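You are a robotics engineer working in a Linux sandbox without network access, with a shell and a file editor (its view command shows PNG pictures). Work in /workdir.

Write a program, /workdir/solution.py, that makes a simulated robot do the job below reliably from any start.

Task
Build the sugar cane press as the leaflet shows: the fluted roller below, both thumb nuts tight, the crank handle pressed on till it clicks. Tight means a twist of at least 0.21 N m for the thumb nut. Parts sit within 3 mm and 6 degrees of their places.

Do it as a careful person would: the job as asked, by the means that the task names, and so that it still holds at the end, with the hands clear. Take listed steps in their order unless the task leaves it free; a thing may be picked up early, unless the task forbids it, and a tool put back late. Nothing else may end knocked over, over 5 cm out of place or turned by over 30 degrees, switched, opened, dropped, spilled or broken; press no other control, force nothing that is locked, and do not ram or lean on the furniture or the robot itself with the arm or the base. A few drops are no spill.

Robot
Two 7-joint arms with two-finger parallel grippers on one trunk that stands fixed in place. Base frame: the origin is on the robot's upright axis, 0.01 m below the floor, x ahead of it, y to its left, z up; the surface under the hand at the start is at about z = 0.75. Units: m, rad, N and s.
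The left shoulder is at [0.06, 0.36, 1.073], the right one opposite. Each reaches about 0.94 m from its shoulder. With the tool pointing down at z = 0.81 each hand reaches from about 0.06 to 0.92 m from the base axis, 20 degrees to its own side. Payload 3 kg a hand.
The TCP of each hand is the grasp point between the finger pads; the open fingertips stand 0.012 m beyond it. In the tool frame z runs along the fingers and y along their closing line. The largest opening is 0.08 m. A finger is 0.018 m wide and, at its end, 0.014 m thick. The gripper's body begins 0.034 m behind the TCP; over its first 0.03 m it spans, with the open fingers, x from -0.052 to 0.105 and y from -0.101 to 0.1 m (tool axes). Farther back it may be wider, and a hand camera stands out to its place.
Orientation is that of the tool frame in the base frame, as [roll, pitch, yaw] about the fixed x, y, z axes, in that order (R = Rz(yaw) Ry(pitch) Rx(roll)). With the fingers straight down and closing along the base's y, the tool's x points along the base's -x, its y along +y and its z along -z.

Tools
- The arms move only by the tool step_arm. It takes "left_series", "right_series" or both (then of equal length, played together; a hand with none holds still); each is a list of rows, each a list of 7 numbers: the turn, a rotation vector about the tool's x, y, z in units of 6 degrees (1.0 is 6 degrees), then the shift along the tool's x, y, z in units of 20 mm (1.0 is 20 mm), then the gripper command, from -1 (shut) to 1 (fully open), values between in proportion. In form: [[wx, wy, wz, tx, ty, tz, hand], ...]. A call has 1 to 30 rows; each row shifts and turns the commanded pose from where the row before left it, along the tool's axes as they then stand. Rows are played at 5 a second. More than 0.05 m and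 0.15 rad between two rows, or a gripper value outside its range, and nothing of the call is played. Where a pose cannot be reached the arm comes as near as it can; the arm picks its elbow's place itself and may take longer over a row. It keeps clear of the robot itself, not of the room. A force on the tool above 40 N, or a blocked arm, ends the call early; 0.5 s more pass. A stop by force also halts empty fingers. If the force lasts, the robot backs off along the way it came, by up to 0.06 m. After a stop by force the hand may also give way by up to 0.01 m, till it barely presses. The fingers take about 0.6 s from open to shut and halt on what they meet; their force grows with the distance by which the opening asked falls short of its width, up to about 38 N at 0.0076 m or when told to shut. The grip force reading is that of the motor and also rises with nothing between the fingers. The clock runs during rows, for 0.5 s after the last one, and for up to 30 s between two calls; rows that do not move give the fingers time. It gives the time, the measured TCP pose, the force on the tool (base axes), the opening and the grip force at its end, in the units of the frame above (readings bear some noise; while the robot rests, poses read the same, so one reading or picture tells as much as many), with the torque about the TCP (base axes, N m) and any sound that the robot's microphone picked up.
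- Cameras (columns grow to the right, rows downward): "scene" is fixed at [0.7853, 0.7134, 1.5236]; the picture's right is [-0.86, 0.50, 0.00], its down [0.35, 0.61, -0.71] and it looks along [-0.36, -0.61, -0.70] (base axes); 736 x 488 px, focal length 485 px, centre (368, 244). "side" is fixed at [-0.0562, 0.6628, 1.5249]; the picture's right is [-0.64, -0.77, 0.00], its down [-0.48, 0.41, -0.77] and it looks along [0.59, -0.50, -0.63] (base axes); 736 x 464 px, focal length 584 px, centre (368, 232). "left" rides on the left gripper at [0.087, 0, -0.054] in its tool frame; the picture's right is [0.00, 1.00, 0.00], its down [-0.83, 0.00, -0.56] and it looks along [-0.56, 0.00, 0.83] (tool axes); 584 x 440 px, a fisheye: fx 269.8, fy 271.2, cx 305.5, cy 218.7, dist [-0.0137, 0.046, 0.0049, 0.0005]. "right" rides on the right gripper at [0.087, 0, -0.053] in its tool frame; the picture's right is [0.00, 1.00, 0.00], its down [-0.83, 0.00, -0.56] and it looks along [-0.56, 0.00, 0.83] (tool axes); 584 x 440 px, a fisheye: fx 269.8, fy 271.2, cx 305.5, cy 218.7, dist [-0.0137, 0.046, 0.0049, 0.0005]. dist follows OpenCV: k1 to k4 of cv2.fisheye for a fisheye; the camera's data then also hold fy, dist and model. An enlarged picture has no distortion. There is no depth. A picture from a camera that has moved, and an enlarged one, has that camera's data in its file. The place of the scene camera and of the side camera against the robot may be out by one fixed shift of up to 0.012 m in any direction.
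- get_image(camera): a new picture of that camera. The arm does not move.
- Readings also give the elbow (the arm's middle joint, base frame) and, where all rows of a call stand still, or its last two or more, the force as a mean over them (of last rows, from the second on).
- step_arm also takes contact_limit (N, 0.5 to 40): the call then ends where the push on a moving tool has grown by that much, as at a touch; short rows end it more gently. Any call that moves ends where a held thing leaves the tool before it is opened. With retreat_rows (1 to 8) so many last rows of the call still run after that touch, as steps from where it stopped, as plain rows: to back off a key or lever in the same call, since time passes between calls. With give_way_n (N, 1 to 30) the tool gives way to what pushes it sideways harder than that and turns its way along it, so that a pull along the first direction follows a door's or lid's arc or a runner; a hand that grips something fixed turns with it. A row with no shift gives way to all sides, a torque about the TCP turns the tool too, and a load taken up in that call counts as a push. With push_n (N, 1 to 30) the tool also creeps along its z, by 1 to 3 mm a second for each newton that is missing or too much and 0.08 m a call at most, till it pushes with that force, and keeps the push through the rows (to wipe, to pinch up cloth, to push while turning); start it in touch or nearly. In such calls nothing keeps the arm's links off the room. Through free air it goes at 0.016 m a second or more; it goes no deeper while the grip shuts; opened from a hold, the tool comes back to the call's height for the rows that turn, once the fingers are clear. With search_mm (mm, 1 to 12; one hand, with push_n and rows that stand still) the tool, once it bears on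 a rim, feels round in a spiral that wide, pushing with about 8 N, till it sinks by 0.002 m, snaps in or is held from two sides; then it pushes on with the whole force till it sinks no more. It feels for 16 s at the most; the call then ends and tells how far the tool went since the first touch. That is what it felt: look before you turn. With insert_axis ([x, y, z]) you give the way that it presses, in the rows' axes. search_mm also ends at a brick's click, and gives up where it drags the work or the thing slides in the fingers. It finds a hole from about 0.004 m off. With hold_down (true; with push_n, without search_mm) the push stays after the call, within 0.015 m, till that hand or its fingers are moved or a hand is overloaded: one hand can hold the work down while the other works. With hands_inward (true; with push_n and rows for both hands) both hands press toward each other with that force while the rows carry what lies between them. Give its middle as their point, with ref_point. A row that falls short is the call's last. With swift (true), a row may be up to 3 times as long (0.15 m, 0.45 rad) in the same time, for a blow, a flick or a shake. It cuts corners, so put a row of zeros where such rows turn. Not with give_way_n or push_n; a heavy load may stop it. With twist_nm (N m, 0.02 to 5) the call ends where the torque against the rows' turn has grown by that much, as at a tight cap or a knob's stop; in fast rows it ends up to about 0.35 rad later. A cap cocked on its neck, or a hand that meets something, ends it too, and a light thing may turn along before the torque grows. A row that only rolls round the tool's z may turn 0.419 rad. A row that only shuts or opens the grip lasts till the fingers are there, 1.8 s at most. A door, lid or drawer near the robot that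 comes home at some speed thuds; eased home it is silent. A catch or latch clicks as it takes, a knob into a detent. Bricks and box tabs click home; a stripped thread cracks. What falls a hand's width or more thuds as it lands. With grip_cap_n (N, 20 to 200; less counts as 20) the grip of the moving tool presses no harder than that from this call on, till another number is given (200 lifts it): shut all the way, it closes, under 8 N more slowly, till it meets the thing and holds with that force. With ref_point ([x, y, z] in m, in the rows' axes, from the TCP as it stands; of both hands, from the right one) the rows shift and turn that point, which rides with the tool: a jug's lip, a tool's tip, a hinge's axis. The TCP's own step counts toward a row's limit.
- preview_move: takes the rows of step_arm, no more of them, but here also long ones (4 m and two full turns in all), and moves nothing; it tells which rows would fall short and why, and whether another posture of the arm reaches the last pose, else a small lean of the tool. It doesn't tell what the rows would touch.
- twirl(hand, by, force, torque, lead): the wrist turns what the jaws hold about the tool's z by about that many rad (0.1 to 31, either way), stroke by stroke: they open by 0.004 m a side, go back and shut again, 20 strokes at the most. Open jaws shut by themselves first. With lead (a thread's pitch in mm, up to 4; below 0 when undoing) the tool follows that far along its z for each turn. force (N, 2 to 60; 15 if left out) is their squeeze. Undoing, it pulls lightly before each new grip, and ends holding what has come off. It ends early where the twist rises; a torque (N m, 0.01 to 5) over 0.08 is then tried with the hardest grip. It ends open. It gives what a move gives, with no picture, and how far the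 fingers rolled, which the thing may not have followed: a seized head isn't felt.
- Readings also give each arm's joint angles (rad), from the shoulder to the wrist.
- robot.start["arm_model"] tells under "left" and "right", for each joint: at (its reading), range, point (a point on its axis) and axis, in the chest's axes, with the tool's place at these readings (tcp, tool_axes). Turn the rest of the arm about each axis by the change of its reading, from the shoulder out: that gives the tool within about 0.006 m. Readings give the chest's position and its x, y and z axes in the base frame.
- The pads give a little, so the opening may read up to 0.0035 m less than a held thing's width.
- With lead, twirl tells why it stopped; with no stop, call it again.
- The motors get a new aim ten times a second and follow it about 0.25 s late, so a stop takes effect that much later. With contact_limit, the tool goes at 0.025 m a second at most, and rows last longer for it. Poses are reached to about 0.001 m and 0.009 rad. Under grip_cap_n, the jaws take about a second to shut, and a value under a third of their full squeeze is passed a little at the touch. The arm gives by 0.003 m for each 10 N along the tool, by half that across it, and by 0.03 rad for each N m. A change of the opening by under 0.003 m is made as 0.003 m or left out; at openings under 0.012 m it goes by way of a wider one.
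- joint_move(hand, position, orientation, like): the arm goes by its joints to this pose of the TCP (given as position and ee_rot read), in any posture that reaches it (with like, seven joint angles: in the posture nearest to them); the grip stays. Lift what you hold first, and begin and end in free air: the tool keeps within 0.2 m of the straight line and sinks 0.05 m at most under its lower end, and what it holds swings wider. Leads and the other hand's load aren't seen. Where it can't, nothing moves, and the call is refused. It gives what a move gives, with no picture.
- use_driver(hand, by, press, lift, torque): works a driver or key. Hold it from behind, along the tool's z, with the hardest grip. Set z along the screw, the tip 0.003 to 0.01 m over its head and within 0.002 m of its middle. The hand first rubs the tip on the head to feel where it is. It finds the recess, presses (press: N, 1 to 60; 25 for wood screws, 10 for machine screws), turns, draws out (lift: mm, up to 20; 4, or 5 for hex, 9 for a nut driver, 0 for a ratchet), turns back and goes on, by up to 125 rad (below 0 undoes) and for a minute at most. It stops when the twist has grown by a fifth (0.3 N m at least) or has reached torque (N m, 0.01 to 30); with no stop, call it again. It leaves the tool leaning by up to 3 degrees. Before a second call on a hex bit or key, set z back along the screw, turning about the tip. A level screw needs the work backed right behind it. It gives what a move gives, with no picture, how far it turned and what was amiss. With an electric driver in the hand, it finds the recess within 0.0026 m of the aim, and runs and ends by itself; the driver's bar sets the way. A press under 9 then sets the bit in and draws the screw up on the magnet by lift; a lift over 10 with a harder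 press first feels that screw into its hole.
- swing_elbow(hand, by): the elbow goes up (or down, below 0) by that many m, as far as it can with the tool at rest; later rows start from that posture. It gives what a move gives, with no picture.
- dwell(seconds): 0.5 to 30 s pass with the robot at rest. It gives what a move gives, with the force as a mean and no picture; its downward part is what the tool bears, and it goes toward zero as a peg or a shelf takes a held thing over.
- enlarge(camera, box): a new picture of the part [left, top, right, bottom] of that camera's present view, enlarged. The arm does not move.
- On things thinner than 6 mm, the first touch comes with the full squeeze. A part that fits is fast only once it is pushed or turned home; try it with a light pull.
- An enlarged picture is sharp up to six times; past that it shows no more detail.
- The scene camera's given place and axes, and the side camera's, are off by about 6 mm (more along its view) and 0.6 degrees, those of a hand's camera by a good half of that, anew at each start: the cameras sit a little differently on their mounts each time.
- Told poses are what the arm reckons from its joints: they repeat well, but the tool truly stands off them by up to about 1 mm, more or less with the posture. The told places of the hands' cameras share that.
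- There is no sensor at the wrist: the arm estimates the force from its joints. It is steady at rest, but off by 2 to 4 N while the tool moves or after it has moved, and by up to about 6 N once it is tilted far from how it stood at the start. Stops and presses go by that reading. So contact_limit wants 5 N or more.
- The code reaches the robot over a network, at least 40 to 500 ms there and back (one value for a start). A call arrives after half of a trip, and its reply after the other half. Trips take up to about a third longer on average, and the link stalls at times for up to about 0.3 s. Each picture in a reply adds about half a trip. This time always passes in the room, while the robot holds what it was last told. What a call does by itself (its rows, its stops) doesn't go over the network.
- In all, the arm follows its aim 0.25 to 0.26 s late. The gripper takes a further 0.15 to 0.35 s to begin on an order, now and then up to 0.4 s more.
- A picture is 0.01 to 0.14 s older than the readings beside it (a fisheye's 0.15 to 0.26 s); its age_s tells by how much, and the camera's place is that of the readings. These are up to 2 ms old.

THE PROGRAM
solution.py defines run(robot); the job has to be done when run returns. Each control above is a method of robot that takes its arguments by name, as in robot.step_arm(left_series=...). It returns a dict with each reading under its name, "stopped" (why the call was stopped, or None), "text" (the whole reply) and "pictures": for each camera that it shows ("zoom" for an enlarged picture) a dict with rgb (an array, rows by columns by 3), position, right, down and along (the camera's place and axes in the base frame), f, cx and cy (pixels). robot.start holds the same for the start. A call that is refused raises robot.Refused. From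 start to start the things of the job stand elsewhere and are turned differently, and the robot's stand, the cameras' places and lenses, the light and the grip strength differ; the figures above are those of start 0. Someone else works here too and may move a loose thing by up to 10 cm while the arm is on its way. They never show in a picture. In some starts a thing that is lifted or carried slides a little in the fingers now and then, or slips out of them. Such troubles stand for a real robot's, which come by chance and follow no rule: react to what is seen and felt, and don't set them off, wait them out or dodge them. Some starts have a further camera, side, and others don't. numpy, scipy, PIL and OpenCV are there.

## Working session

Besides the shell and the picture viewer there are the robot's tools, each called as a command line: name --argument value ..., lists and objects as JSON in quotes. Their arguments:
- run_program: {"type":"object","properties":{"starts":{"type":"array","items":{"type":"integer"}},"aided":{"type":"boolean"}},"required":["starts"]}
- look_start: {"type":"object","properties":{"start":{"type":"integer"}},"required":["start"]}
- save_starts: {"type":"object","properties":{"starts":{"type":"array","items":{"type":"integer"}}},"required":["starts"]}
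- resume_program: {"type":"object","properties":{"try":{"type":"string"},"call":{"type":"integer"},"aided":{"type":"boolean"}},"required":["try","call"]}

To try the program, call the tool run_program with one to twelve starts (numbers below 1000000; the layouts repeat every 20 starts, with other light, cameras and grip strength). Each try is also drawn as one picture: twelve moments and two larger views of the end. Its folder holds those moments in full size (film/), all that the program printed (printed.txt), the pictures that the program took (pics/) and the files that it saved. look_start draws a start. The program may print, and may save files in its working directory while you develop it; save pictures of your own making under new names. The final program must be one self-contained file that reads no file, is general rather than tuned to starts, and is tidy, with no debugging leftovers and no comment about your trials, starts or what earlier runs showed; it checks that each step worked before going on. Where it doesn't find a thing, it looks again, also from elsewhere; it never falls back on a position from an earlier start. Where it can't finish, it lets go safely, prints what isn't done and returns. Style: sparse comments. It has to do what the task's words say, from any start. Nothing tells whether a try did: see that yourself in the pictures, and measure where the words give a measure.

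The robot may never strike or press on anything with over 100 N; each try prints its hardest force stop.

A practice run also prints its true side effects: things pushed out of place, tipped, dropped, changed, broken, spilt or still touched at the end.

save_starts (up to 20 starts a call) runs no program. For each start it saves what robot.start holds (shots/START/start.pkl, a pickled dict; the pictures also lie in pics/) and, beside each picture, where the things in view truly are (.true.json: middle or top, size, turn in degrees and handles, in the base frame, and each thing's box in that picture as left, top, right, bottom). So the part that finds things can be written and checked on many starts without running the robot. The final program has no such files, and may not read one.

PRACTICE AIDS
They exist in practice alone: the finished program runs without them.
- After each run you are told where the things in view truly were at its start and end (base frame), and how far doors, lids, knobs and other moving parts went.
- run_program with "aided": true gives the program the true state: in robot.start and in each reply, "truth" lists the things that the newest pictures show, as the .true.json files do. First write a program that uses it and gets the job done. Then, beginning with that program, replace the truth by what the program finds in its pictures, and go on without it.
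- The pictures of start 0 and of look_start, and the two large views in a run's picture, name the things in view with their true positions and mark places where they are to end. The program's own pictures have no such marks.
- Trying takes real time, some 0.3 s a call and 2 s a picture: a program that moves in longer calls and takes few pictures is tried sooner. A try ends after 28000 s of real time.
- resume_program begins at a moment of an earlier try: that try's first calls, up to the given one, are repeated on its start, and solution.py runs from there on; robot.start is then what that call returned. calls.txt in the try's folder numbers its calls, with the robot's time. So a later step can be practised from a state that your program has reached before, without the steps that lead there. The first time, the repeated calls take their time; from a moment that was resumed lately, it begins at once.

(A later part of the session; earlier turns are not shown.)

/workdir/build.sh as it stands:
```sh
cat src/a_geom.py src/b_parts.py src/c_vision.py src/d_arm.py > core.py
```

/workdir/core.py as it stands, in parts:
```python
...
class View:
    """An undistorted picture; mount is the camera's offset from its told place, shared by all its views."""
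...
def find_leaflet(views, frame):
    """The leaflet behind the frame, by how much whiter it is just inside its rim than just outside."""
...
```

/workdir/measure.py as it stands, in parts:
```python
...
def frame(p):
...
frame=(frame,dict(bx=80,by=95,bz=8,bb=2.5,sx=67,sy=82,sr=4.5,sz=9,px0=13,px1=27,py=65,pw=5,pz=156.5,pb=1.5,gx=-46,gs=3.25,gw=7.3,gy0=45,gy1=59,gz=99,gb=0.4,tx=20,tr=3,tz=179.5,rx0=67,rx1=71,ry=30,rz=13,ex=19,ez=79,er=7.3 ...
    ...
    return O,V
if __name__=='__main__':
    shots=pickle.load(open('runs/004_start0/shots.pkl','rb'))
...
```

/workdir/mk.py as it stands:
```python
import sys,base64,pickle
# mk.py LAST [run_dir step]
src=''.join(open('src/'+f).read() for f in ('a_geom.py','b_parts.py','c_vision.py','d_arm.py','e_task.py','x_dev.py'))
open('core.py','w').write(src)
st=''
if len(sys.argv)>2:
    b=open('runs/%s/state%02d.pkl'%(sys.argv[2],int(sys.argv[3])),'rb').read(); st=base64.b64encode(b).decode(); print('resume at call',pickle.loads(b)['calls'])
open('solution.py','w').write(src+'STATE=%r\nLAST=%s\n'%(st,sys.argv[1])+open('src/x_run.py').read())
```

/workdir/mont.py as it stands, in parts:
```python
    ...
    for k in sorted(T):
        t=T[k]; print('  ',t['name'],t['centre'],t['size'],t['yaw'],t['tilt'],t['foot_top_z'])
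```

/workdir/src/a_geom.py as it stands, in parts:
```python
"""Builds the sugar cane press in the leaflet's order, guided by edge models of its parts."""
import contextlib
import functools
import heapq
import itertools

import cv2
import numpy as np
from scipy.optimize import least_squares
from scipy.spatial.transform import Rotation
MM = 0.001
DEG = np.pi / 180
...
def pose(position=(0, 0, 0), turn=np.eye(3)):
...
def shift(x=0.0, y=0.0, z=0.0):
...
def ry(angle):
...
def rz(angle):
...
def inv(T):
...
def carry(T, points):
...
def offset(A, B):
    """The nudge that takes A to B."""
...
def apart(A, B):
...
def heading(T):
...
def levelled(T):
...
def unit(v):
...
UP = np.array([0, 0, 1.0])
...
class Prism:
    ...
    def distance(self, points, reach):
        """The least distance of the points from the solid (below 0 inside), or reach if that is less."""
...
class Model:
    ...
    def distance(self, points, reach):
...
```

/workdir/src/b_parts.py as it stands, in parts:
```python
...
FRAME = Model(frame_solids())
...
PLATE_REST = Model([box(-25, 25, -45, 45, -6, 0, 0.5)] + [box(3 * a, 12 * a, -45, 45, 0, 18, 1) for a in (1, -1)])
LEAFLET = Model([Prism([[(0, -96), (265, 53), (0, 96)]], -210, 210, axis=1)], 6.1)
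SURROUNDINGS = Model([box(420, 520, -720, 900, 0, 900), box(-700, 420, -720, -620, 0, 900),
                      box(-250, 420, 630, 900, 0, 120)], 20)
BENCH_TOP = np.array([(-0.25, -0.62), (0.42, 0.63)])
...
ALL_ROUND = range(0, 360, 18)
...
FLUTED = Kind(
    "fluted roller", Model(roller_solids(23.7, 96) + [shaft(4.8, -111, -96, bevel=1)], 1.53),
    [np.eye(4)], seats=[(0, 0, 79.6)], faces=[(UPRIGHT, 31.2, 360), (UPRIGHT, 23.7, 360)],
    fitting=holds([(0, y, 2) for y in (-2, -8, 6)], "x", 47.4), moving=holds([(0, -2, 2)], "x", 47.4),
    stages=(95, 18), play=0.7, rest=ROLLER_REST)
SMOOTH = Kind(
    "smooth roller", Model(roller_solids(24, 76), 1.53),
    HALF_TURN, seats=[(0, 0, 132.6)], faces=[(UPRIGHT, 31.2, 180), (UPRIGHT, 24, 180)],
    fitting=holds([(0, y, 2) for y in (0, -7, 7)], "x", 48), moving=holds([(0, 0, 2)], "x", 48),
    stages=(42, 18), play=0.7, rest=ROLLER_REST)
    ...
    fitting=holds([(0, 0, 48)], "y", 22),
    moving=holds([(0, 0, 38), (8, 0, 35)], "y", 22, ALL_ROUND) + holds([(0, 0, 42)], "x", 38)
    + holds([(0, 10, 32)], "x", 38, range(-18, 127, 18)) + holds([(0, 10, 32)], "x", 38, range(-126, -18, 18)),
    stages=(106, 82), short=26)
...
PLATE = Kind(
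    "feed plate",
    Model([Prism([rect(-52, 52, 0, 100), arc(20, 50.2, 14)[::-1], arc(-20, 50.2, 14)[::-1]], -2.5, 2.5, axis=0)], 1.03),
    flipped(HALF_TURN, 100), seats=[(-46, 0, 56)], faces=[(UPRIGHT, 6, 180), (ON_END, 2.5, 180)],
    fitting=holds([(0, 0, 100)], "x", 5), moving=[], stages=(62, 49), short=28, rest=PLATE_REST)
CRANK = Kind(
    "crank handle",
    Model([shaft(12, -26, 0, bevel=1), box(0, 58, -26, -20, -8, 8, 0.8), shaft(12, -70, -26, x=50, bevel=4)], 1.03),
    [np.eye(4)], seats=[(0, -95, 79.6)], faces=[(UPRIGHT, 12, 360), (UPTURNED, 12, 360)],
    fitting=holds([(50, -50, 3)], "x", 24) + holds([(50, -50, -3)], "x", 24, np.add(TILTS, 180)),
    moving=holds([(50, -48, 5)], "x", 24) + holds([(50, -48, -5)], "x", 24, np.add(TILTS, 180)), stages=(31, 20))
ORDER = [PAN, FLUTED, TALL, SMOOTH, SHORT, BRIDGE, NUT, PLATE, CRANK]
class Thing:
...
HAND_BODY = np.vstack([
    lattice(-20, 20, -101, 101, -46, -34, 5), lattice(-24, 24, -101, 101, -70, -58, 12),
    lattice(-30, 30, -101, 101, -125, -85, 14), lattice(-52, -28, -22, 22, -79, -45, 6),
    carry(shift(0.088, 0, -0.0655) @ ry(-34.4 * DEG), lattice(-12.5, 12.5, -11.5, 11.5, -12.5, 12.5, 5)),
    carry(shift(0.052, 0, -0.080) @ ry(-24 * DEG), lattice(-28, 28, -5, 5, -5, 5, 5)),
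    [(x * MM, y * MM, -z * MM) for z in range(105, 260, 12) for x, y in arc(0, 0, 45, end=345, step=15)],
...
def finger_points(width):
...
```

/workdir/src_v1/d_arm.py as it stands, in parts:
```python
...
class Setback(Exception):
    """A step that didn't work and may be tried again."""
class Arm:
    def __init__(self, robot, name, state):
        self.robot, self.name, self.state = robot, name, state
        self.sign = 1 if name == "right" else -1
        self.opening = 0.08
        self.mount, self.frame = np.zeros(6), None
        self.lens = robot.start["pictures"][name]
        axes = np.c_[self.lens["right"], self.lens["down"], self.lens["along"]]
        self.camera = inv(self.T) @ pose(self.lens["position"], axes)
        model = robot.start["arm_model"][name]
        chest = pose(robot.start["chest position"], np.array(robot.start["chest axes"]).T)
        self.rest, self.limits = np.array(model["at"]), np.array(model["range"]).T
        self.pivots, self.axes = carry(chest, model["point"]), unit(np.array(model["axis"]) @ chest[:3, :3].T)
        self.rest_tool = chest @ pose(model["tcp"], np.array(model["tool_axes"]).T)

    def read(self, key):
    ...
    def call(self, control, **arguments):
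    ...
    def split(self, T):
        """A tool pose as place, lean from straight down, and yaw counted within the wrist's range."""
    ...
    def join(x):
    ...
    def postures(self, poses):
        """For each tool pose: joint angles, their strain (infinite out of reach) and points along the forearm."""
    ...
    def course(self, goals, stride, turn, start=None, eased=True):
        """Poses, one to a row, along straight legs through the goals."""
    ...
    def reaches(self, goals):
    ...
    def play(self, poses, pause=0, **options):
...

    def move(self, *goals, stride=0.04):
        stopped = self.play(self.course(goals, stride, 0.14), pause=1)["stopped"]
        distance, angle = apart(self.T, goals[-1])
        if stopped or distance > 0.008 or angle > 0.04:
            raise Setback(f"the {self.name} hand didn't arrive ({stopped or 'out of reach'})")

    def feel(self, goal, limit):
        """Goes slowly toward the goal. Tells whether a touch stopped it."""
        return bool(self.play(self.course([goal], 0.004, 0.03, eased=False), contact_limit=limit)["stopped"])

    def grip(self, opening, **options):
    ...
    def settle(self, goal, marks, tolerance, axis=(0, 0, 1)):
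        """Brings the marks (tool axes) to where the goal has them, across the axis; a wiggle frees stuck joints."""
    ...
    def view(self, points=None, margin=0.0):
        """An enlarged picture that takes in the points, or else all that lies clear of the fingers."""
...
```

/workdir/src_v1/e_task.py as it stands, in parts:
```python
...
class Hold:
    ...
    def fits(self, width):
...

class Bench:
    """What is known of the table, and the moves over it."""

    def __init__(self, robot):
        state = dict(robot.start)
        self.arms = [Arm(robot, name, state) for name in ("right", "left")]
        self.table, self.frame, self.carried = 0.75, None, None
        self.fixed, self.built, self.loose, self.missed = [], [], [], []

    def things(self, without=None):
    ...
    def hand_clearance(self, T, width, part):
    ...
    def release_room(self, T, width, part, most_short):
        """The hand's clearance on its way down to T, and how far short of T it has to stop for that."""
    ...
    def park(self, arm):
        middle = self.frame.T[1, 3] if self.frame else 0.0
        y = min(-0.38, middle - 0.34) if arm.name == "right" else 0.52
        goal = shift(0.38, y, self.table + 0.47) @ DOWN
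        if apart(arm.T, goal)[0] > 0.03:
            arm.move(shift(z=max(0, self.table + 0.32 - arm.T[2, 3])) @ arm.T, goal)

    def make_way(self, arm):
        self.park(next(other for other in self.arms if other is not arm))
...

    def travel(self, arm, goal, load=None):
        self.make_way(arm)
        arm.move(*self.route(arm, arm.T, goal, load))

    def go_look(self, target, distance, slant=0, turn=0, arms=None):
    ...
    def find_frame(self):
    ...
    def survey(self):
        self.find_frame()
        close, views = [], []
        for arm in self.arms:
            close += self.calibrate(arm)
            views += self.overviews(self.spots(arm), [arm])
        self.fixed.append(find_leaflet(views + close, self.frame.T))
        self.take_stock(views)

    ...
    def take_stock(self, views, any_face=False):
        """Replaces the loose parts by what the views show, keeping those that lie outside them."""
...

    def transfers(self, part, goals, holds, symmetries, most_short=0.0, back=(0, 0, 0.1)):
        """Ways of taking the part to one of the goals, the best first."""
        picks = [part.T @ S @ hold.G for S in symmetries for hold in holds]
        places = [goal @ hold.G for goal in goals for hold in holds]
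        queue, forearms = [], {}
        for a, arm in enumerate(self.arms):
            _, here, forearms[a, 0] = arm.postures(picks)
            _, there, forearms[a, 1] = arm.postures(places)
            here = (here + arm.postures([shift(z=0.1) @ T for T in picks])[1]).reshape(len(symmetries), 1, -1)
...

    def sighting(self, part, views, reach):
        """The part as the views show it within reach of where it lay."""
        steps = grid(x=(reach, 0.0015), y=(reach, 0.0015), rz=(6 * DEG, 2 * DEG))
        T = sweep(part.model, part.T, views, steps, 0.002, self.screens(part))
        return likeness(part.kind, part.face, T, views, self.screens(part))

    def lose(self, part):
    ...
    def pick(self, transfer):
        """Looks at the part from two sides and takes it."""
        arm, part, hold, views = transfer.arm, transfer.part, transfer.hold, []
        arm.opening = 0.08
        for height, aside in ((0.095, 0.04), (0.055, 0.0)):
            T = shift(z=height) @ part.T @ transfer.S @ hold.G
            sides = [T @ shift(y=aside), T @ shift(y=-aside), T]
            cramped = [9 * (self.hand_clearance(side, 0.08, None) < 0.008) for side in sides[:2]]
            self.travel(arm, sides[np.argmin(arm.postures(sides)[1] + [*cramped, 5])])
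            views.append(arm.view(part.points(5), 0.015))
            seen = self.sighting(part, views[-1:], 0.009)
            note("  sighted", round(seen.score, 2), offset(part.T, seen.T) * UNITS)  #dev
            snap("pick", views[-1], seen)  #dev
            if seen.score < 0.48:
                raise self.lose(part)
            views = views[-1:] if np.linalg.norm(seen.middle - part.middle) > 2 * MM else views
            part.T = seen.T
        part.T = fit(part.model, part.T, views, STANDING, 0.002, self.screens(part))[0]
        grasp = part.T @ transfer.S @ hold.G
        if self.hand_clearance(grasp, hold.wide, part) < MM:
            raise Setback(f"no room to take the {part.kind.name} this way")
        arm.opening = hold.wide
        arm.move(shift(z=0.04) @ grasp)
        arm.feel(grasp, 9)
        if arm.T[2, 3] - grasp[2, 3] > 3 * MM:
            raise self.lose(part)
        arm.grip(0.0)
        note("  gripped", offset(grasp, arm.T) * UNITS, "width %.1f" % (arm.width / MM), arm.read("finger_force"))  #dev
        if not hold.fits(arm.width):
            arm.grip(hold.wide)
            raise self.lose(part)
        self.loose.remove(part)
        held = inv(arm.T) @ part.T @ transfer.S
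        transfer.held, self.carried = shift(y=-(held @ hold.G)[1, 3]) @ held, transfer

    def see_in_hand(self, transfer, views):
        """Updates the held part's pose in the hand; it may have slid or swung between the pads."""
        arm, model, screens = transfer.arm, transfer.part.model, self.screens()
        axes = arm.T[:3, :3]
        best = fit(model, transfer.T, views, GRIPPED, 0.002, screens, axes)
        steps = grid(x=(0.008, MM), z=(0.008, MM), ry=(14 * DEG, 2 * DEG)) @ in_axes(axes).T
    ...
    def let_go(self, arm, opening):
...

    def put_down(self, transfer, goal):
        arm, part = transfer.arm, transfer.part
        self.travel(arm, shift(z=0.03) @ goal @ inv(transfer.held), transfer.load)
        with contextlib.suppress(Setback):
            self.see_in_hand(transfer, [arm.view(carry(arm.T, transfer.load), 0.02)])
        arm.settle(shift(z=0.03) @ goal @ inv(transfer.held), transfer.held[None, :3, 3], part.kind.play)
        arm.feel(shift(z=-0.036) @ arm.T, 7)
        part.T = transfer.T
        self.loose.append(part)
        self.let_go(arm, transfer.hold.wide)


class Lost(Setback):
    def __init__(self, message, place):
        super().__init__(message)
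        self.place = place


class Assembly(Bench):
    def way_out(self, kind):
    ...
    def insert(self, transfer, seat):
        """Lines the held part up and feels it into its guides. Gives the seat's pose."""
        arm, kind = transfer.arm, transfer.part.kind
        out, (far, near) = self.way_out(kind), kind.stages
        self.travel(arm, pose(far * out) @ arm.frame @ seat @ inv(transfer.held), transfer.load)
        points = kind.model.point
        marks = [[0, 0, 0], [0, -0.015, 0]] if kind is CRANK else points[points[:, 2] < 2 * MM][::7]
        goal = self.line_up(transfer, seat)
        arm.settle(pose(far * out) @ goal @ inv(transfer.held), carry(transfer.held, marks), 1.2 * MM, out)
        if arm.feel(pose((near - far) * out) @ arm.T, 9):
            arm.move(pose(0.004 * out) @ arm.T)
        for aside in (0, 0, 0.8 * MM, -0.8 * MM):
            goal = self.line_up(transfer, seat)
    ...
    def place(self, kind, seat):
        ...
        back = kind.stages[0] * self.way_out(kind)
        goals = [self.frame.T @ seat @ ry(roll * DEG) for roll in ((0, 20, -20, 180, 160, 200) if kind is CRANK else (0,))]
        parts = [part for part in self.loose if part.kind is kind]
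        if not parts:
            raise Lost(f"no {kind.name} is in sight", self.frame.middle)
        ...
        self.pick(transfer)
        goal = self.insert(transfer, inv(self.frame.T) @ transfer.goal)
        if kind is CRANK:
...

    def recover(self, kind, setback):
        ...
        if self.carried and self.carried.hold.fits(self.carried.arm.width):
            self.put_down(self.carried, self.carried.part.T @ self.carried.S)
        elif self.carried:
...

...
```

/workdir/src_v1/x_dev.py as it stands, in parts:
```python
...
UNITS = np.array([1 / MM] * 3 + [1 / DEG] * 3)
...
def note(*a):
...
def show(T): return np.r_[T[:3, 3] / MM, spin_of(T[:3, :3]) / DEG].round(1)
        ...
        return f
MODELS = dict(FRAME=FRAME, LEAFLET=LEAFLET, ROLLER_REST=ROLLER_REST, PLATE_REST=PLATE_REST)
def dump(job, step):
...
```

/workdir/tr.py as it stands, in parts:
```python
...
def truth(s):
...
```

```bash
cd /workdir && python3 - <<'EOF'
s=open('src/a_geom.py').read()
s=s.replace("import contextlib\nimport functools\nimport heapq\nimport itertools\n","import contextlib\nimport dataclasses\nimport functools\nimport heapq\nimport itertools\n")
open('src/a_geom.py','w').write(s)
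s=open('src/b_parts.py').read()
s=s.replace('''holds([(0, 0, 42)], "x", 38)
    + holds([(0, 10, 32)], "x", 38, range(-18, 127, 18)) + holds([(0, 10, 32)], "x", 38, range(-126, -18, 18)),''','''holds([(0, 0, 40), (0, 10, 32)], "x", 38, ALL_ROUND),''')
open('src/b_parts.py','w').write(s)

s=open('src/e_task.py').read()
a=s.index('TILTS = '); b=s.index('class Bench:')
s=s[:a]+'''@dataclasses.dataclass(eq=False)
class Transfer:
    """An arm takes a part, turned by its symmetry S, to the goal: its seat, or the table if a face is named.

    back: from where it is brought up to the goal. held: the part's pose in the tool's axes.
    """
    arm: Arm
    hold: Hold
    goal: np.ndarray
    back: np.ndarray
    cost: float
    face: int = None
    part: Thing = None
    S: np.ndarray = None
    held: np.ndarray = None

    @property
    def grasp(self):
        return self.part.T @ self.S @ self.hold.G

    @property
    def load(self):
        return carry(self.held, self.part.model.point[::5])

    @property
    def T(self):
        return self.arm.T @ self.held


class Terrain:
    """How high things reach over each spot of the table, with their outlines widened by a margin."""
    CELL = 4 * MM

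    def __init__(self, frame, things, margin):
        self.to_cells = np.diag([1 / self.CELL, 1 / self.CELL, 1, 1]) @ shift(0.7, 0.7) @ inv(frame)
        patches, height = [], np.zeros((400, 300), np.float32)
        for thing in things:
            for shell in thing.model.shells:
                points = carry(self.to_cells @ thing.T, shell)
                patches += [(top, points[points[:, 2] > top - 0.02, :2]) for top in np.arange(points[:, 2].max(), 0, -0.02)]
        for top, points in sorted(patches, key=lambda patch: patch[0]):
            cv2.fillConvexPoly(height, cv2.convexHull(points.round().astype(np.int32)), float(top))
        size = 2 * round(margin / self.CELL) + 1
        self.height = cv2.dilate(height, cv2.getStructuringElement(cv2.MORPH_ELLIPSE, (size, size)))

    def headroom(self, points):
        cells = carry(self.to_cells, points)
        u, v = (np.clip(cells[..., k].round().astype(int), 0, self.height.shape[1 - k] - 1) for k in (0, 1))
        return cells[..., 2] - self.height[v, u]

    def least_headroom(self, poses, points):
        return np.array([self.headroom(carry(T, points)).min() for T in poses])


'''+s[b:]

s=s.replace('''        if apart(arm.T, goal)[0] > 0.03:
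            arm.move(shift(z=max(0, self.table + 0.32 - arm.T[2, 3])) @ arm.T, goal)
''','''        if apart(arm.T, goal)[0] > 0.03:
            arm.move(shift(z=max(0, self.table + 0.32 - arm.T[2, 3])) @ arm.T, goal)
            arm.straighten()
''')
s=s.replace('''    def travel(self, arm, goal, load=None):
        self.make_way(arm)
        arm.move(*self.route(arm, arm.T, goal, load))
''','''    def travel(self, arm, goal):
        self.make_way(arm)
        arm.move(*self.route(arm, arm.T, goal))

    def on_bench(self, xs, ys):
        return carry(self.frame.T, [(x, y, 0) for x in xs for y in ys])

    def low_routes(self, transfer, goal):
        """Ways with one bend, first those that keep the load lowest over free table and away from its edge."""
        arm, start, load = transfer.arm, transfer.arm.T, transfer.load[::3]
        terrain = Terrain(self.frame.T, self.things(), 0.016)
        points = np.vstack([HAND_BODY[::5], finger_points(transfer.hold.width)[::3], load])
        a, b = arm.split(start), arm.split(goal)
        bends = [a + t * (b - a) for t in (0.2, 0.5, 0.8)] + list(self.on_bench((-0.16, -0.1, 0, 0.12), np.arange(-0.3, 0.31, 0.075)))
        bends = [arm.join(np.r_[bend[:2], self.table + 0.1, (a + share * (b - a))[3:]]) for bend in bends for share in (0, 0.5, 1)]
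        routes = []
        for bend, strain in zip(bends, arm.postures(bends)[1]):
            if strain < 1.5:
                poses = np.array([start, *arm.course([bend, goal], 0.016, 0.12, eased=False)])
                heights = poses[:, 2, 3] - terrain.least_headroom(poses, points) + 0.014
                poses[:, 2, 3] = maximum_filter1d(heights, 3)
                middles = (poses @ transfer.held @ np.r_[transfer.part.model.middle, 1])[:, :3]
                drop = middles[:, 2] - self.table
                to_edge = carry(inv(self.frame.T), middles)[:, 0] - BENCH_TOP[0, 0]
                risk = drop + 0.1 * (terrain.headroom(middles) < drop - MM) + np.maximum(0.04 + drop - to_edge, 0)
                steps = np.linalg.norm(np.diff(middles, axis=0), axis=1).clip(0.016)
                routes.append((steps @ (risk[1:] + risk[:-1]) + 0.02 * strain, [*poses, goal]))
        return [route for _, route in sorted(routes, key=lambda route: route[0])]

    def bring(self, transfer, goal):
        """Carries the held part to the goal."""
        arm, goal = transfer.arm, goal @ inv(transfer.held)
        for route in self.low_routes(transfer, goal)[:12:3]:
            if arm.reaches([*route[:-2:len(route) // 24 + 1], *route[-2:]]):
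                note("  carry", len(route), [int((T[2, 3] - self.table) / MM) for T in route[::3]])  #dev
                return arm.move(*route, stride=0.03, eased=False)
        note("  carry high")  #dev
        return arm.move(*self.route(arm, arm.T, goal, transfer.load), stride=0.025)
''')
s=s.replace("self.fixed.append(find_leaflet(views + close, self.frame.T))","self.fixed += [find_leaflet(views + close, self.frame.T), Thing(SURROUNDINGS, self.frame.T)]")

a=s.index('    def transfers(self'); b=s.index('    def sighting(self')
s=s[:a]+'''    def effort(self, poses, fair=True):
        """For each arm and tool pose, the cost of working there; infinite where it can't."""
        poses, terrain = np.array(poses), Terrain(self.frame.T, self.things(), 0.055)
        costs = np.full((2, *poses.shape[:-2]), np.inf)
        fair = fair & (poses[..., 2, 2] < -0.55) & (np.abs(poses[..., 2, 1]) < 0.55)
        for cost, arm in zip(costs, self.arms if fair.any() else ()):
            _, strain, forearm = arm.postures(poses[fair])
            strain[terrain.headroom(forearm).min(1) < 0.06] = np.inf
            cost[fair] = 0.4 * (strain + arm.postures(shift(z=0.1) @ poses[fair])[1] + np.arccos(-poses[fair][:, 2, 2].clip(-1)))
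        return costs

    def endings(self, kind, goals, back):
        """The ways of holding a part in its seat."""
        costs, found = self.effort([[goal @ hold.G for hold in kind.fitting] for goal in goals]), []
        for g, h in np.argwhere(np.isfinite(costs).any(0)):
            hold = kind.fitting[h]
            room, short = self.release_room(goals[g] @ hold.G, hold.loose, None, kind.short)
            extra = hold.cost + 0.05 * (8 - room / MM) * (short == 0) + 0.03 * short / MM
            found += [Transfer(arm, hold, goals[g], back, cost + extra)
                      for arm, cost in zip(self.arms, costs[:, g, h]) if np.isfinite(cost) and room >= 2 * MM]
        return found

    def free_spots(self, part, count=3):
        spots = self.on_bench(np.arange(-0.16, 0.25, 0.02), np.arange(-0.46, 0.47, 0.02))
        taken = [-Terrain(self.frame.T, self.things(part), margin).headroom(spots)
                 for margin in (part.model.radius + 0.025, 0.07, 0.1, 0.13, 0.17)]
        reach = [np.abs(np.linalg.norm(spots[:, :2] - arm.pivots[0, :2], axis=1) - 0.55) for arm in self.arms]
        costs = 9 * (taken[0] > MM) + sum(taken) + sum(np.maximum(reach, 0.08)) + 0.2 * np.linalg.norm(spots - part.middle, axis=1)
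        for _ in range(count):
            if costs.min() < 9:
                spot = spots[costs.argmin()]
                costs += 9 * (np.linalg.norm(spots - spot, axis=1) < 0.13)
                yield spot

    def stopovers(self, part, endings):
        """Ways of setting the part down on the table, costed by all the new grips that its seat is then away."""
        kind, terrain = part.kind, Terrain(self.frame.T, self.things(part), 0.008)
        moving = [hold for hold in kind.moving if kind.model.distance(carry(hold.G, HAND_BODY), 4 * MM) >= 4 * MM]
        stops = [(f, pose(spot) @ rz(heading(self.frame.T) + yaw) @ face) for spot in self.free_spots(part)
                 for f, (face, period) in enumerate(kind.faces) if f or not kind.rest for yaw in np.arange(0, period - 0.01, 30 * DEG)]
        if not (moving and stops and endings):
            return []
        goals = np.array([[T @ S for S in kind.symmetries] for _, T in stops])

        def costs(holds):
            """By arm, stop, symmetry and hold."""
            poses = goals[:, :, None] @ [hold.G for hold in holds]
            fair = (poses[..., 2, 2] < -0.55) & (np.abs(poses[..., 2, 1]) < 0.1)
            for h, hold in enumerate(holds):
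                points = np.vstack([HAND_BODY[::2], finger_points(hold.wide)])
                fair[fair[..., h], h] = terrain.least_headroom(poses[fair[..., h], h], points) > 1.5 * MM
            return self.effort(poses, fair) + [hold.cost for hold in holds]

        last, grips = costs(kind.fitting).min(2), costs(moving)
        to_go = np.min([last[self.arms.index(way.arm), :, kind.fitting.index(way.hold)] + way.cost for way in endings], 0)
        for _ in range(3):
            onward = (grips.min(2) + to_go[:, None]).min(1, keepdims=True)
            to_go = np.minimum(to_go, (grips.min(2) + onward).min((0, 2)) + 2)
        totals = grips + to_go[:, None, None] + 2
        return [Transfer(arm, hold, goals[n, totals[a, n, :, h].argmin()], 0.02 * UP, totals[a, n, :, h].min(), stops[n][0])
                for a, arm in enumerate(self.arms) for h, hold in enumerate(moving)
                for n in totals[a, :, :, h].min(1).argsort()[:3] if np.isfinite(totals[a, n, :, h].min())]

    def transfers(self, part, endings):
        """Ways of picking the part up for one of the endings, the best first."""
        holds = list(dict.fromkeys(way.hold for way in endings))
        picks = [[part.T @ S @ hold.G for S in part.kind.symmetries] for hold in holds]
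        costs = self.effort(picks) if holds else None

        @functools.cache
        def room(h, s):
            return min(part.distance(carry(picks[h][s], HAND_BODY), 0.008),
                       *(self.hand_clearance(shift(z=z) @ picks[h][s], holds[h].wide, part) for z in (0, 0.02, 0.05, 0.09)))

        queue = [(way.cost + cost, False, k, holds.index(way.hold), s) for k, way in enumerate(endings)
                 for s, cost in enumerate(costs[self.arms.index(way.arm), holds.index(way.hold)]) if np.isfinite(cost)]
        heapq.heapify(queue)
        while queue:
            cost, checked, k, h, s = heapq.heappop(queue)
            if checked:
                yield dataclasses.replace(endings[k], cost=cost, part=part, S=part.kind.symmetries[s], held=inv(holds[h].G))
            elif room(h, s) >= 2.5 * MM:
                heapq.heappush(queue, (cost + 0.1 * (8 - room(h, s) / MM), True, k, h, s))

    def first_in_reach(self, choices):
        """The cheapest of the transfers that the arms' own preview agrees to."""
        refused = []
        for transfer in heapq.merge(*choices, key=lambda way: way.cost):
            arm, ends = transfer.arm, (transfer.grasp, transfer.goal @ transfer.hold.G)
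            if len(refused) >= 10:
                break
            if any(arm is other and np.less(apart(T, bad), (0.02, 0.3)).all() for other, bad in refused for T in ends):
                continue
            note("  plan", arm.name, "face", transfer.face, "cost %.2f" % transfer.cost, "width", transfer.hold.width, *((arm.split(T) * np.r_[UNITS, 1 / DEG]).round() for T in ends))  #dev
            self.make_way(arm)
            there = self.route(arm, arm.T, ends[0])
            onward = [*self.route(arm, ends[0], pose(transfer.back) @ ends[1], transfer.load), ends[1]]
            if arm.reaches(there + onward):
                return transfer
            refused.append((arm, ends[arm.reaches(there)]))
        return None

'''+s[b:]
s=s.replace("T = shift(z=height) @ part.T @ transfer.S @ hold.G","T = shift(z=height) @ transfer.grasp").replace("grasp = part.T @ transfer.S @ hold.G","grasp = transfer.grasp")
a=s.index('    def put_down(self'); b=s.index('class Lost')
s=s[:a]+'''    def put_down(self, transfer, goal, face):
        arm, part = transfer.arm, transfer.part
        self.bring(transfer, shift(z=0.02) @ goal)
        with contextlib.suppress(Setback):
            self.see_in_hand(transfer, [arm.view(carry(arm.T, transfer.load), 0.02)])
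        arm.settle(shift(z=0.02) @ goal @ inv(transfer.held), transfer.held[None, :3, 3], (0.4 if part.kind is PLATE else 2) * MM)
        arm.feel(shift(z=-0.023) @ arm.T, 7)
        note("  put down", offset(goal, transfer.T) * UNITS)  #dev
        part.T, part.face = goal, face
        self.loose.append(part)
        self.let_go(arm, transfer.hold.wide)

    def fetch(self, kind, goals, back):
        """Picks up a part so that it can go to one of the goals, setting it down for a new grip where needed."""
        endings = self.endings(kind, goals, back)
        for _ in range(6):
            parts = [part for part in self.loose if part.kind is kind]
            if not parts:
                raise Lost(f"no {kind.name} is in sight", self.frame.middle)
            transfer = (self.first_in_reach(self.transfers(part, endings) for part in parts)
                        or self.first_in_reach(self.transfers(part, self.stopovers(part, endings)) for part in parts))
            if not transfer:
                break
            self.pick(transfer)
            if transfer.face is None:
                return transfer
            self.put_down(transfer, transfer.goal, transfer.face)
        raise Setback(f"the {kind.name} can't be taken to its seat")


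'''+s[b:]
s=s.replace("self.travel(arm, pose(far * out) @ arm.frame @ seat @ inv(transfer.held), transfer.load)","self.bring(transfer, pose(far * out) @ arm.frame @ seat)")
a=s.index('        parts = [part for part in self.loose if part.kind is kind]\n        if not parts:'); b=s.index('        goal = self.insert(transfer')
s=s[:a]+'        transfer = self.fetch(kind, goals, back)\n'+s[b:]
s=s.replace("self.put_down(self.carried, self.carried.part.T @ self.carried.S)","self.put_down(self.carried, self.carried.part.T @ self.carried.S, self.carried.part.face)")
open('src/e_task.py','w').write(s)

s=open('src/d_arm.py').read()
s=s.replace('''    def move(self, *goals, stride=0.04):
        stopped = self.play(self.course(goals, stride, 0.14), pause=1)["stopped"]''','''    def move(self, *goals, stride=0.04, eased=True):
        stopped = self.play(self.course(goals, stride, 0.14, eased=eased), pause=1)["stopped"]''')
s=s.replace('''    def feel(self''','''    def straighten(self):
        """Brings back an elbow that has wandered sideways."""
        usual = self.postures([self.T])[0][0]
        if np.abs(self.read("joint angles") - usual).max() > 0.4:
            note("  straighten", self.name, self.read("joint angles"), self.read("elbow"))  #dev
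            with contextlib.suppress(Setback):
                self.call("joint_move", hand=self.name, position=self.read("position").tolist(),
                          orientation=self.read("ee_rot").tolist(), like=usual.tolist())
            note("          ->", self.read("joint angles"), self.read("elbow"))  #dev

    def feel(self''')
open('src/d_arm.py','w').write(s)
s=open('src/a_geom.py').read()
s=s.replace("from scipy.optimize","from scipy.ndimage import maximum_filter1d\nfrom scipy.optimize")
open('src/a_geom.py','w').write(s)
s=open('src/x_dev.py').read()
s=s.replace("PLATE_REST=PLATE_REST)","PLATE_REST=PLATE_REST, SURROUNDINGS=SURROUNDINGS)")
open('src/x_dev.py','w').write(s)
EOF
python3 mk.py 12
cat > lay.py <<'EOF'
# layouts from truth, for offline planning
import sys,types,glob
from core import *
import core
from tr import truth
def frames():
    if os.path.exists('frames.pkl'): return pickle.load(open('frames.pkl','rb'))
    out={}
    for s in range(20):
        st,T=truth(s)
        f=sorted(glob.glob(f'runs/01[079]_start{s}/state00.pkl'))
        if f: d=pickle.load(open(f[-1],'rb')); out[s]=(d['fixed'][0][1],d['fixed'][1][1],d['loose']); continue
        z=np.median([t['foot_top_z'][0] for t in T])
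        F=find_frame([View(st['pictures'][c],np.zeros(6)) for c in ('scene','side') if c in st['pictures']],z)
        print(s,F and (show(F.T),F.score),len(T))
        if not F: continue
        F=levelled(F.T); F[2,3]=z; L=F@shift(0.29); loose=[]
        for t in T:
            c=np.array(t['centre'])
            if 'leaflet' in t['name'] and 'cane' in t['name']: L=shift(c[0],c[1],z)@rz((t['yaw']+90)*DEG)
            for i,k in enumerate(ORDER):
                if k.name==t['name']:
                    yaw=t['yaw'] if k is CRANK else (t['yaw']+90)%180-90 if k in (FLUTED,SMOOTH) else t['yaw']+90
                    P=rz(yaw*DEG)@k.faces[0][0]; m=carry(P,k.model.middle); loose.append((i,shift(c[0]-m[0],c[1]-m[1],z)@P,0.9,0))
        out[s]=(F,L,loose)
    pickle.dump(out,open('frames.pkl','wb')); return out
def make(s):
    F,L,loose=frames()[s]; st,_=truth(s)
    job=Assembly(types.SimpleNamespace(start=st)); job.frame=Thing(FRAME,F); job.table=F[2,3]
    job.loose=[Thing(ORDER[k].model,T,ORDER[k],sc,f) for k,T,sc,f in loose]
    job.fixed=[job.frame,Thing(LEAFLET,L),Thing(SURROUNDINGS,F)]+[Thing(p.kind.rest,p.T) for p in job.loose if p.kind.rest]
    job.make_way=lambda arm:None
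    for a in job.arms: a.reaches=lambda g:True; a.frame=F
    job.trace=[]
    def pick(t): job.trace.append(t); job.loose.remove(t.part)
    def put(t,goal,face): t.part.T,t.part.face=goal,face; job.loose.append(t.part)
    job.pick,job.put_down=pick,put
    return job
def step(job,kind,seat):
    job.trace.clear(); t0=time.time()
    goals=[job.frame.T@seat@ry(r*DEG) for r in ((0,20,-20,180,160,200) if kind is CRANK else (0,))]
    try: job.fetch(kind,goals,kind.stages[0]*job.way_out(kind)); r=''
    except Lost: r='-'
    except Setback as e:
        r='FAIL'; job.loose.remove([p for p in job.loose if p.kind is kind][0])
    job.built.append(Thing(kind.model,goals[0],kind))
    return kind.name[:2]+':'+r+'>'.join('%s%s%.1f'%(t.arm.name[0].upper(),'' if t.face is None else '(%d)'%t.face,t.cost) for t in job.trace)+(' %ds'%(time.time()-t0) if time.time()-t0>8 else '')
if __name__=='__main__':
    for s in map(int,sys.argv[1:]):
        if s not in frames(): continue
        job=make(s); print(s,*[step(job,k,seat) for k in ORDER for seat in k.seats],flush=True)
EOF
python3 lay.py 2; (OMP_NUM_THREADS=1 python3 lay.py 0 1 3 4 5 6 7 8 9 > o1.txt 2>&1 & OMP_NUM_THREADS=1 python3 lay.py 10 11 12 13 14 15 16 17 18 19 > o2.txt 2>&1; wait; cat o1.txt o2.txt)
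```

```text
12 (array([482.1, -92.5, 742.5,  -0.6,   0.6,   2.5]), np.float64(0.784864590928772)) 15
13 (array([512. , -96. , 746.5,  -0.8,   0.2,  -6.5]), np.float64(0.7722964302002171)) 15
14 (array([ 581. , -210.8,  761.2,    0.1,   -0.1,   -6.6]), np.float64(0.7705182959322876)) 15
15 None 14
16 (array([ 727.7, -160. ,  734.4,   -0.2,   -0.3,    1.6]), np.float64(0.7667705634264556)) 13
17 (array([ 503.1, -115.8,  734.2,    0.3,   -0.3,   -6.3]), np.float64(0.7275481012964722)) 15
18 (array([ 507.2, -191.4,  751.7,   -0.1,    0.6,    3.9]), np.float64(0.7575417556071531)) 14
19 (array([ 481.6, -127.7,  735. ,   -0.1,   -0.1,    0.8]), np.float64(0.6299360848589152)) 15
2 ju:R0.7 fl:R0.5 ta:L0.4 ta:L(0)2.3>R0.3 sm:R0.1 sh:R0.4 sh:L0.6 to:R0.0 th:R0.8 th:R0.9 fe:R0.7 cr:L0.5
0 ju:R0.4 fl:L0.2 ta:R0.4 ta:L1.4 sm:R0.0 sh:R0.4 sh:L0.5 to:R0.0 th:R0.6 th:R0.9 fe:L0.8 cr:L0.3
1 ju:R0.8 fl:R1.0 ta:L0.3 ta:R0.3 sm:R0.3 sh:L0.5 sh:L0.7 to:R0.4 th:R0.9 th:R0.9 fe:L0.7 cr:R1.2
3 ju:R0.7 fl:R0.5 ta:L0.3 ta:R0.4 sm:R0.3 sh:R0.4 sh:L0.5 to:R0.0 th:R0.9 th:R0.9 fe:L0.7 cr:R0.8
4 ju:R0.6 fl:R0.6 ta:L(0)2.5>L0.3 9s ta:L(0)2.6>R0.3 sm:R0.2 sh:L0.4 sh:L0.6 to:R0.0 th:R0.5 th:R0.9 fe:R0.7 cr:R0.8
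5 ju:L0.6 fl:L0.2 ta:R0.4 ta:R0.3 sm:L0.2 sh:R0.4 sh:R(0)2.6>R0.4 to:R0.4 th:R0.6 th:R0.9 fe:L0.7 cr:L0.7
6 ju:L0.6 fl:L0.2 ta:L0.4 ta:L0.3 sm:L0.4 sh:R0.4 sh:R0.6 to:L0.0 th:R0.5 th:R0.8 fe:L0.7 cr:L(0)3.0>R0.5
7 ju:R0.6 fl:R0.6 ta:L0.3 ta:L0.3 sm:R0.2 sh:L0.4 sh:R0.6 to:R0.3 th:R0.9 th:R0.9 fe:R0.7 cr:R0.9
8 ju:L0.3 fl:R0.3 ta:L0.3 ta:R0.3 sm:R0.0 sh:L0.4 sh:L0.8 to:R0.5 th:R0.9 th:FAIL 9s fe:L0.7 cr:R0.8
9 ju:R0.3 fl:R0.2 ta:L0.3 ta:R0.3 sm:R0.0 sh:L0.4 sh:R0.4 to:R0.1 th:R0.6 th:R0.8 fe:R0.7 cr:R0.6
10 ju:R0.6 fl:R0.3 ta:L0.3 ta:R0.3 sm:R0.0 sh:R0.4 sh:L0.5 to:R0.0 th:R0.4 th:R0.9 fe:L0.7 cr:R0.8
11 ju:L0.7 fl:R0.7 ta:L0.3 ta:L0.4 sm:R0.2 sh:L0.4 sh:L(0)2.4>L0.4 to:R0.0 th:R0.9 th:R(0)2.8>R0.4 fe:R0.7 cr:R0.8
12 ju:R0.7 fl:R0.5 ta:L0.5 ta:L0.4 sm:R0.1 sh:R0.5 sh:L0.5 to:R0.0 th:R0.9 th:R0.9 fe:R0.8 cr:R0.9
13 ju:L0.6 fl:R0.6 ta:L0.5 ta:R0.3 sm:R0.1 sh:L0.5 sh:R(0)2.4>R0.4 to:R0.0 th:R0.4 th:R0.9 fe:L0.7 cr:R0.9
14 ju:R0.5 fl:R0.3 ta:L0.3 ta:R0.3 sm:R0.0 sh:L0.4 sh:L0.9 to:R0.0 th:R0.7 th:R0.9 fe:L0.7 cr:R0.7
16 ju:R0.9 fl:R0.2 ta:R0.3 ta:FAIL sm:R0.7 sh:R0.5 sh:R0.5 to:L(0)2.4>R0.0 th:R0.6 th:R0.8 fe:R0.7 cr:R0.4
17 ju:R0.7 fl:R0.9 ta:L0.4 ta:R0.3 sm:R0.3 sh:R0.5 sh:R0.6 to:R0.1 th:R0.5 th:R0.9 fe:R0.7 cr:L0.3
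18 ju:R0.7 fl:R0.6 ta:L0.3 ta:L0.5 sm:R0.2 sh:L0.4 sh:R0.6 to:R0.0 th:R1.3 th:FAIL fe:R0.7 cr:R0.9
19 ju:R0.7 fl:R0.9 ta:L0.4 ta:R0.3 sm:R0.3 sh:R0.5 sh:L0.8 to:R(0)2.0>R0.0 th:R0.5 th:R1.0 fe:R0.7 cr:R1.0
```

```bash
cd /workdir && cat > /tmp/m.py <<'EOF'
import sys; sys.path.insert(0,'/workdir')
from lay import *
tiles=[]
for s in (8,16,18,13):
    job=make(s)
    t=Terrain(job.frame.T,job.things(),0)
    im=cv2.applyColorMap((np.sqrt(t.height.clip(0,0.3)/0.3)*255).astype(np.uint8),cv2.COLORMAP_TURBO)[40:330,100:280]
    im=cv2.resize(im.transpose(1,0,2)[::-1,::-1],None,fx=2,fy=2,interpolation=0); cv2.putText(im,str(s),(5,20),0,0.7,(255,255,0),2); tiles.append(im)
    print(s,[(p.kind.name[:4],(carry(inv(job.frame.T),p.middle)[:2]/MM).round().tolist()) for p in job.loose])
cv2.imwrite('/tmp/a.png',np.vstack([np.hstack(tiles[:2]),np.hstack(tiles[2:])]))
EOF
python3 /tmp/m.py
```

```text
8 [('top ', [13.0, 230.0]), ('juic', [-175.0, 103.0]), ('thum', [-197.0, -332.0]), ('thum', [4.0, -112.0]), ('tall', [-134.0, 417.0]), ('feed', [-7.0, 384.0]), ('shor', [133.0, 377.0]), ('tall', [-139.0, 286.0]), ('shor', [179.0, 193.0]), ('smoo', [62.0, -253.0]), ('flut', [-8.0, -304.0]), ('cran', [-178.0, -219.0])]
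16 [('cran', [-134.0, -251.0]), ('feed', [-37.0, 278.0]), ('flut', [53.0, -304.0]), ('juic', [-85.0, 430.0]), ('shor', [-145.0, 293.0]), ('shor', [-150.0, -128.0]), ('smoo', [131.0, -268.0]), ('tall', [-179.0, 111.0]), ('tall', [140.0, 32.0]), ('thum', [-219.0, -226.0]), ('thum', [-179.0, -7.0]), ('top ', [129.0, 195.0])]
18 [('cran', [-185.0, -289.0]), ('feed', [25.0, 368.0]), ('flut', [-47.0, -289.0]), ('juic', [-126.0, 465.0]), ('shor', [-175.0, 174.0]), ('shor', [-182.0, -97.0]), ('smoo', [32.0, -253.0]), ('tall', [-140.0, 236.0]), ('tall', [-125.0, 24.0]), ('thum', [-220.0, -150.0]), ('thum', [156.0, -40.0]), ('top ', [27.0, 228.0])]
13 [('cran', [-33.0, -390.0]), ('feed', [72.0, 400.0]), ('flut', [30.0, -211.0]), ('juic', [-121.0, 352.0]), ('shor', [-200.0, -51.0]), ('shor', [166.0, 144.0]), ('smoo', [115.0, -221.0]), ('tall', [-145.0, 152.0]), ('tall', [-139.0, 250.0]), ('thum', [-138.0, 2.0]), ('thum', [-69.0, 171.0]), ('top ', [42.0, 214.0])]
```

View /tmp/a.png

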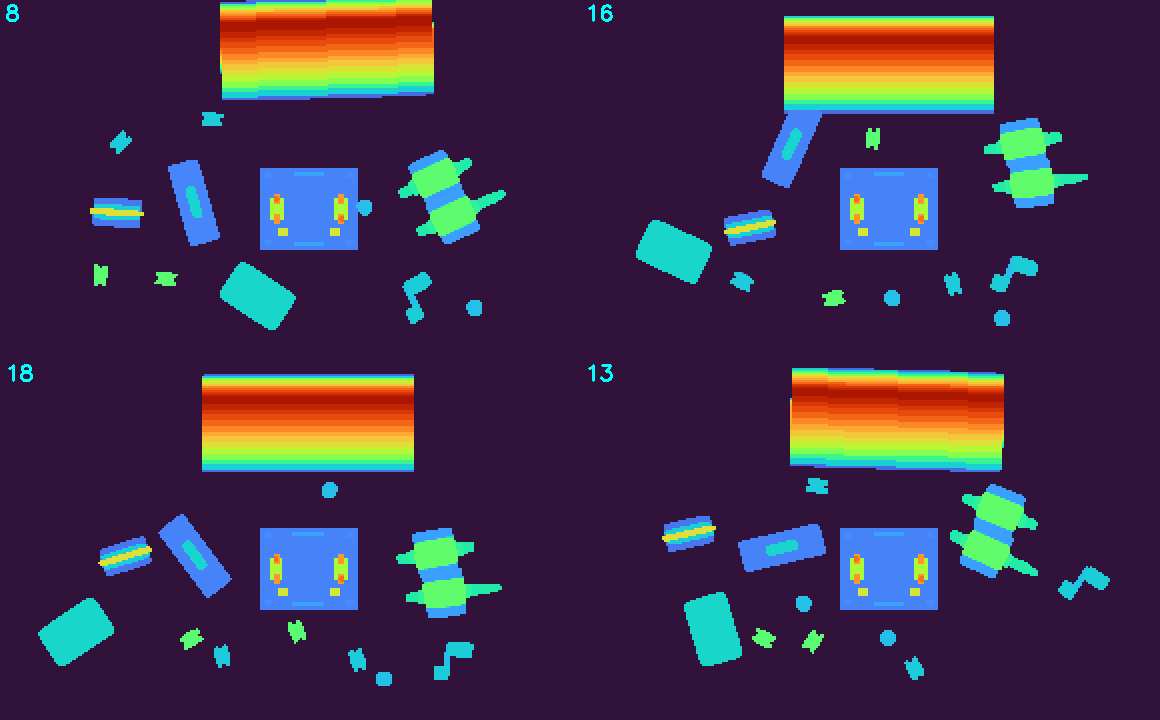

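```bash
cd /workdir && python3 - <<'EOF'
s=open('src/e_task.py').read()
s=s.replace('''    back: from where it is brought up to the goal. held: the part's pose in the tool's axes.''','''    back: from where it is brought up to the goal. away: the way it is lifted. held: its pose in the tool's axes.''')
s=s.replace('''    held: np.ndarray = None
''','''    away: np.ndarray = None
    held: np.ndarray = None
''')
s=s.replace('''        def room(h, s):
            return min(part.distance(carry(picks[h][s], HAND_BODY), 0.008),
                       *(self.hand_clearance(shift(z=z) @ picks[h][s], holds[h].wide, part) for z in (0, 0.02, 0.05, 0.09)))
''','''        def approach(h, s):
            """The cost of the tight spots on the way to a grasp, and the side from which the hand comes."""
            T, wide = picks[h][s], holds[h].wide
            room = min(part.distance(carry(T, HAND_BODY), 0.008), self.hand_clearance(T, wide, part))
            for k, away in enumerate([UP, unit(UP - T[:3, 2]), -T[:3, 2], unit(-T[:3, 2] * (2, 2, 1))] * (room >= 2.5 * MM)):
                least = min(room, *(self.hand_clearance(pose(d * away) @ T, wide, part) for d in (0.015, 0.035, 0.06, 0.09)))
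                if least >= 2.5 * MM:
                    return 0.1 * (8 - least / MM + k), away
            return None, None
''')
s=s.replace('''                yield dataclasses.replace(endings[k], cost=cost, part=part, S=part.kind.symmetries[s], held=inv(holds[h].G))
            elif room(h, s) >= 2.5 * MM:
                heapq.heappush(queue, (cost + 0.1 * (8 - room(h, s) / MM), True, k, h, s))
''','''                yield dataclasses.replace(
                    endings[k], cost=cost, part=part, S=part.kind.symmetries[s], away=away, held=inv(holds[h].G))
            elif away is not None:
                heapq.heappush(queue, (cost + extra, True, k, h, s))
''').replace('''            if checked:
                yield dataclasses''','''            extra, away = approach(h, s)
            if checked:
                yield dataclasses''').replace("] * (room >= 2.5 * MM)):","] if room >= 2.5 * MM else ()):")
s=s.replace('''            there = self.route(arm, arm.T, ends[0])
            onward = [*self.route(arm, ends[0], pose(transfer.back) @ ends[1], transfer.load), ends[1]]
''','''            near = pose(0.09 * transfer.away) @ ends[0]
            there = [*self.route(arm, arm.T, near), ends[0]]
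            onward = [*self.route(arm, near, pose(transfer.back) @ ends[1], transfer.load), ends[1]]
''')
a=s.index('        for height, aside in ((0.095'); b=s.index('            views.append(arm.view(part.points(5), 0.015))')
s=s[:a]+'''        for first in (True, False):
            T = pose(0.09 * transfer.away) @ transfer.grasp
            if first:
                sides = [T @ shift(y=0.04), T @ shift(y=-0.04), T]
                cramped = [9 * (self.hand_clearance(side, 0.08, None) < 0.008) for side in sides[:2]]
                self.travel(arm, sides[np.argmin(arm.postures(sides)[1] + [*cramped, 5])])
            else:
                close = pose(0.055 * transfer.away) @ transfer.grasp
                arm.move(*[T, close][:1 + (self.hand_clearance(close, 0.08, None) >= 4 * MM)], stride=0.02)
'''+s[b:]
s=s.replace('''        arm.opening = hold.wide
        arm.move(shift(z=0.04) @ grasp)
        arm.feel(grasp, 9)
        if arm.T[2, 3] - grasp[2, 3] > 3 * MM:
            raise self.lose(part)
        arm.grip(0.0)
        note("  gripped", offset(grasp, arm.T) * UNITS, "width %.1f" % (arm.width / MM), arm.read("finger_force"))  #dev
        if not hold.fits(arm.width):
            arm.grip(hold.wide)
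            raise self.lose(part)
''','''        arm.grip(hold.wide)
        arm.move(pose(0.04 * transfer.away) @ grasp)
        arm.feel(grasp, 9)
        if apart(arm.T, grasp)[0] < 3.5 * MM:
            arm.grip(0.0)
        note("  gripped", offset(grasp, arm.T) * UNITS, "width %.1f" % (arm.width / MM), arm.read("finger_force"))  #dev
        if not hold.fits(arm.width):
            arm.grip(hold.wide)
            arm.move(pose(0.09 * transfer.away) @ grasp, stride=0.02)
            raise self.lose(part)
''')
s=s.replace('''        transfer.held, self.carried = shift(y=-(held @ hold.G)[1, 3]) @ held, transfer
''','''        transfer.held, self.carried = shift(y=-(held @ hold.G)[1, 3]) @ held, transfer
        if transfer.away is not UP:
            arm.move(pose(0.09 * transfer.away) @ arm.T, stride=0.015)
''')
s=s.replace('''        terrain = Terrain(self.frame.T, self.things(), 0.016)
''','''        tight, terrain = (Terrain(self.frame.T, self.things(), margin) for margin in (0.004, 0.016))
''').replace('''                heights = poses[:, 2, 3] - terrain.least_headroom(poses, points) + 0.014
                poses[:, 2, 3] = maximum_filter1d(heights, 3)
''','''                headroom = np.r_[tight.least_headroom(poses[:2], points), terrain.least_headroom(poses[2:], points)]
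                poses[:, 2, 3] = maximum_filter1d(poses[:, 2, 3] - headroom + 0.014, 3)
''')
open('src/e_task.py','w').write(s)
EOF
python3 mk.py 12; cat > /tmp/f.py <<'EOF'
import sys; sys.path.insert(0,'/workdir')
from lay import *
import off
fr=frames()
for s,d in ((15,'runs/009_start15'),(16,'runs/008_start16')):
    F,V,T=off.load(d); st,_=truth(s); F=levelled(F)
    job=Assembly(types.SimpleNamespace(start=st)); job.frame=Thing(FRAME,F); job.table=F[2,3]; L=find_leaflet(V,F)
    job.take_stock([v for v in V if v.tag=='survey'])
    fr[s]=(F,L.T,[(ORDER.index(p.kind),p.T,p.score,0) for p in job.loose]); print(show(inv(F)@L.T))
pickle.dump(fr,open('frames.pkl','wb'))
EOF
python3 /tmp/f.py; (OMP_NUM_THREADS=1 python3 lay.py 8 15 > o1.txt 2>&1 & OMP_NUM_THREADS=1 python3 lay.py 16 18 > o2.txt 2>&1; wait; cat o1.txt o2.txt)
```

```text
[309.  -26.    0.    0.    0.   -1.2]
[ 300. -114.    0.    0.    0.    2.]
8 ju:L0.3 fl:R0.3 ta:L0.3 ta:R0.3 sm:R0.0 sh:L0.4 sh:L0.8 to:R0.5 th:R0.9 th:FAIL fe:L0.7 cr:R0.8
15 ju:L0.3 fl:R1.5 ta:L0.3 ta:L0.3 sm:R0.5 sh:L0.4 sh:L0.6 to:R0.1 th:R0.6 th:R0.9 fe:R0.7 cr:FAIL
16 ju:R0.9 fl:R0.2 ta:R0.3 ta:FAIL sm:R0.5 sh:R0.5 sh:R0.5 to:L(0)2.4>R0.0 th:R0.6 th:R0.9 fe:R0.7 cr:R0.5
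18 ju:R0.7 fl:R0.6 ta:L0.3 ta:L0.5 sm:R0.2 sh:L0.4 sh:R0.6 to:R0.0 th:R1.3 th:FAIL fe:R0.7 cr:R0.9
```

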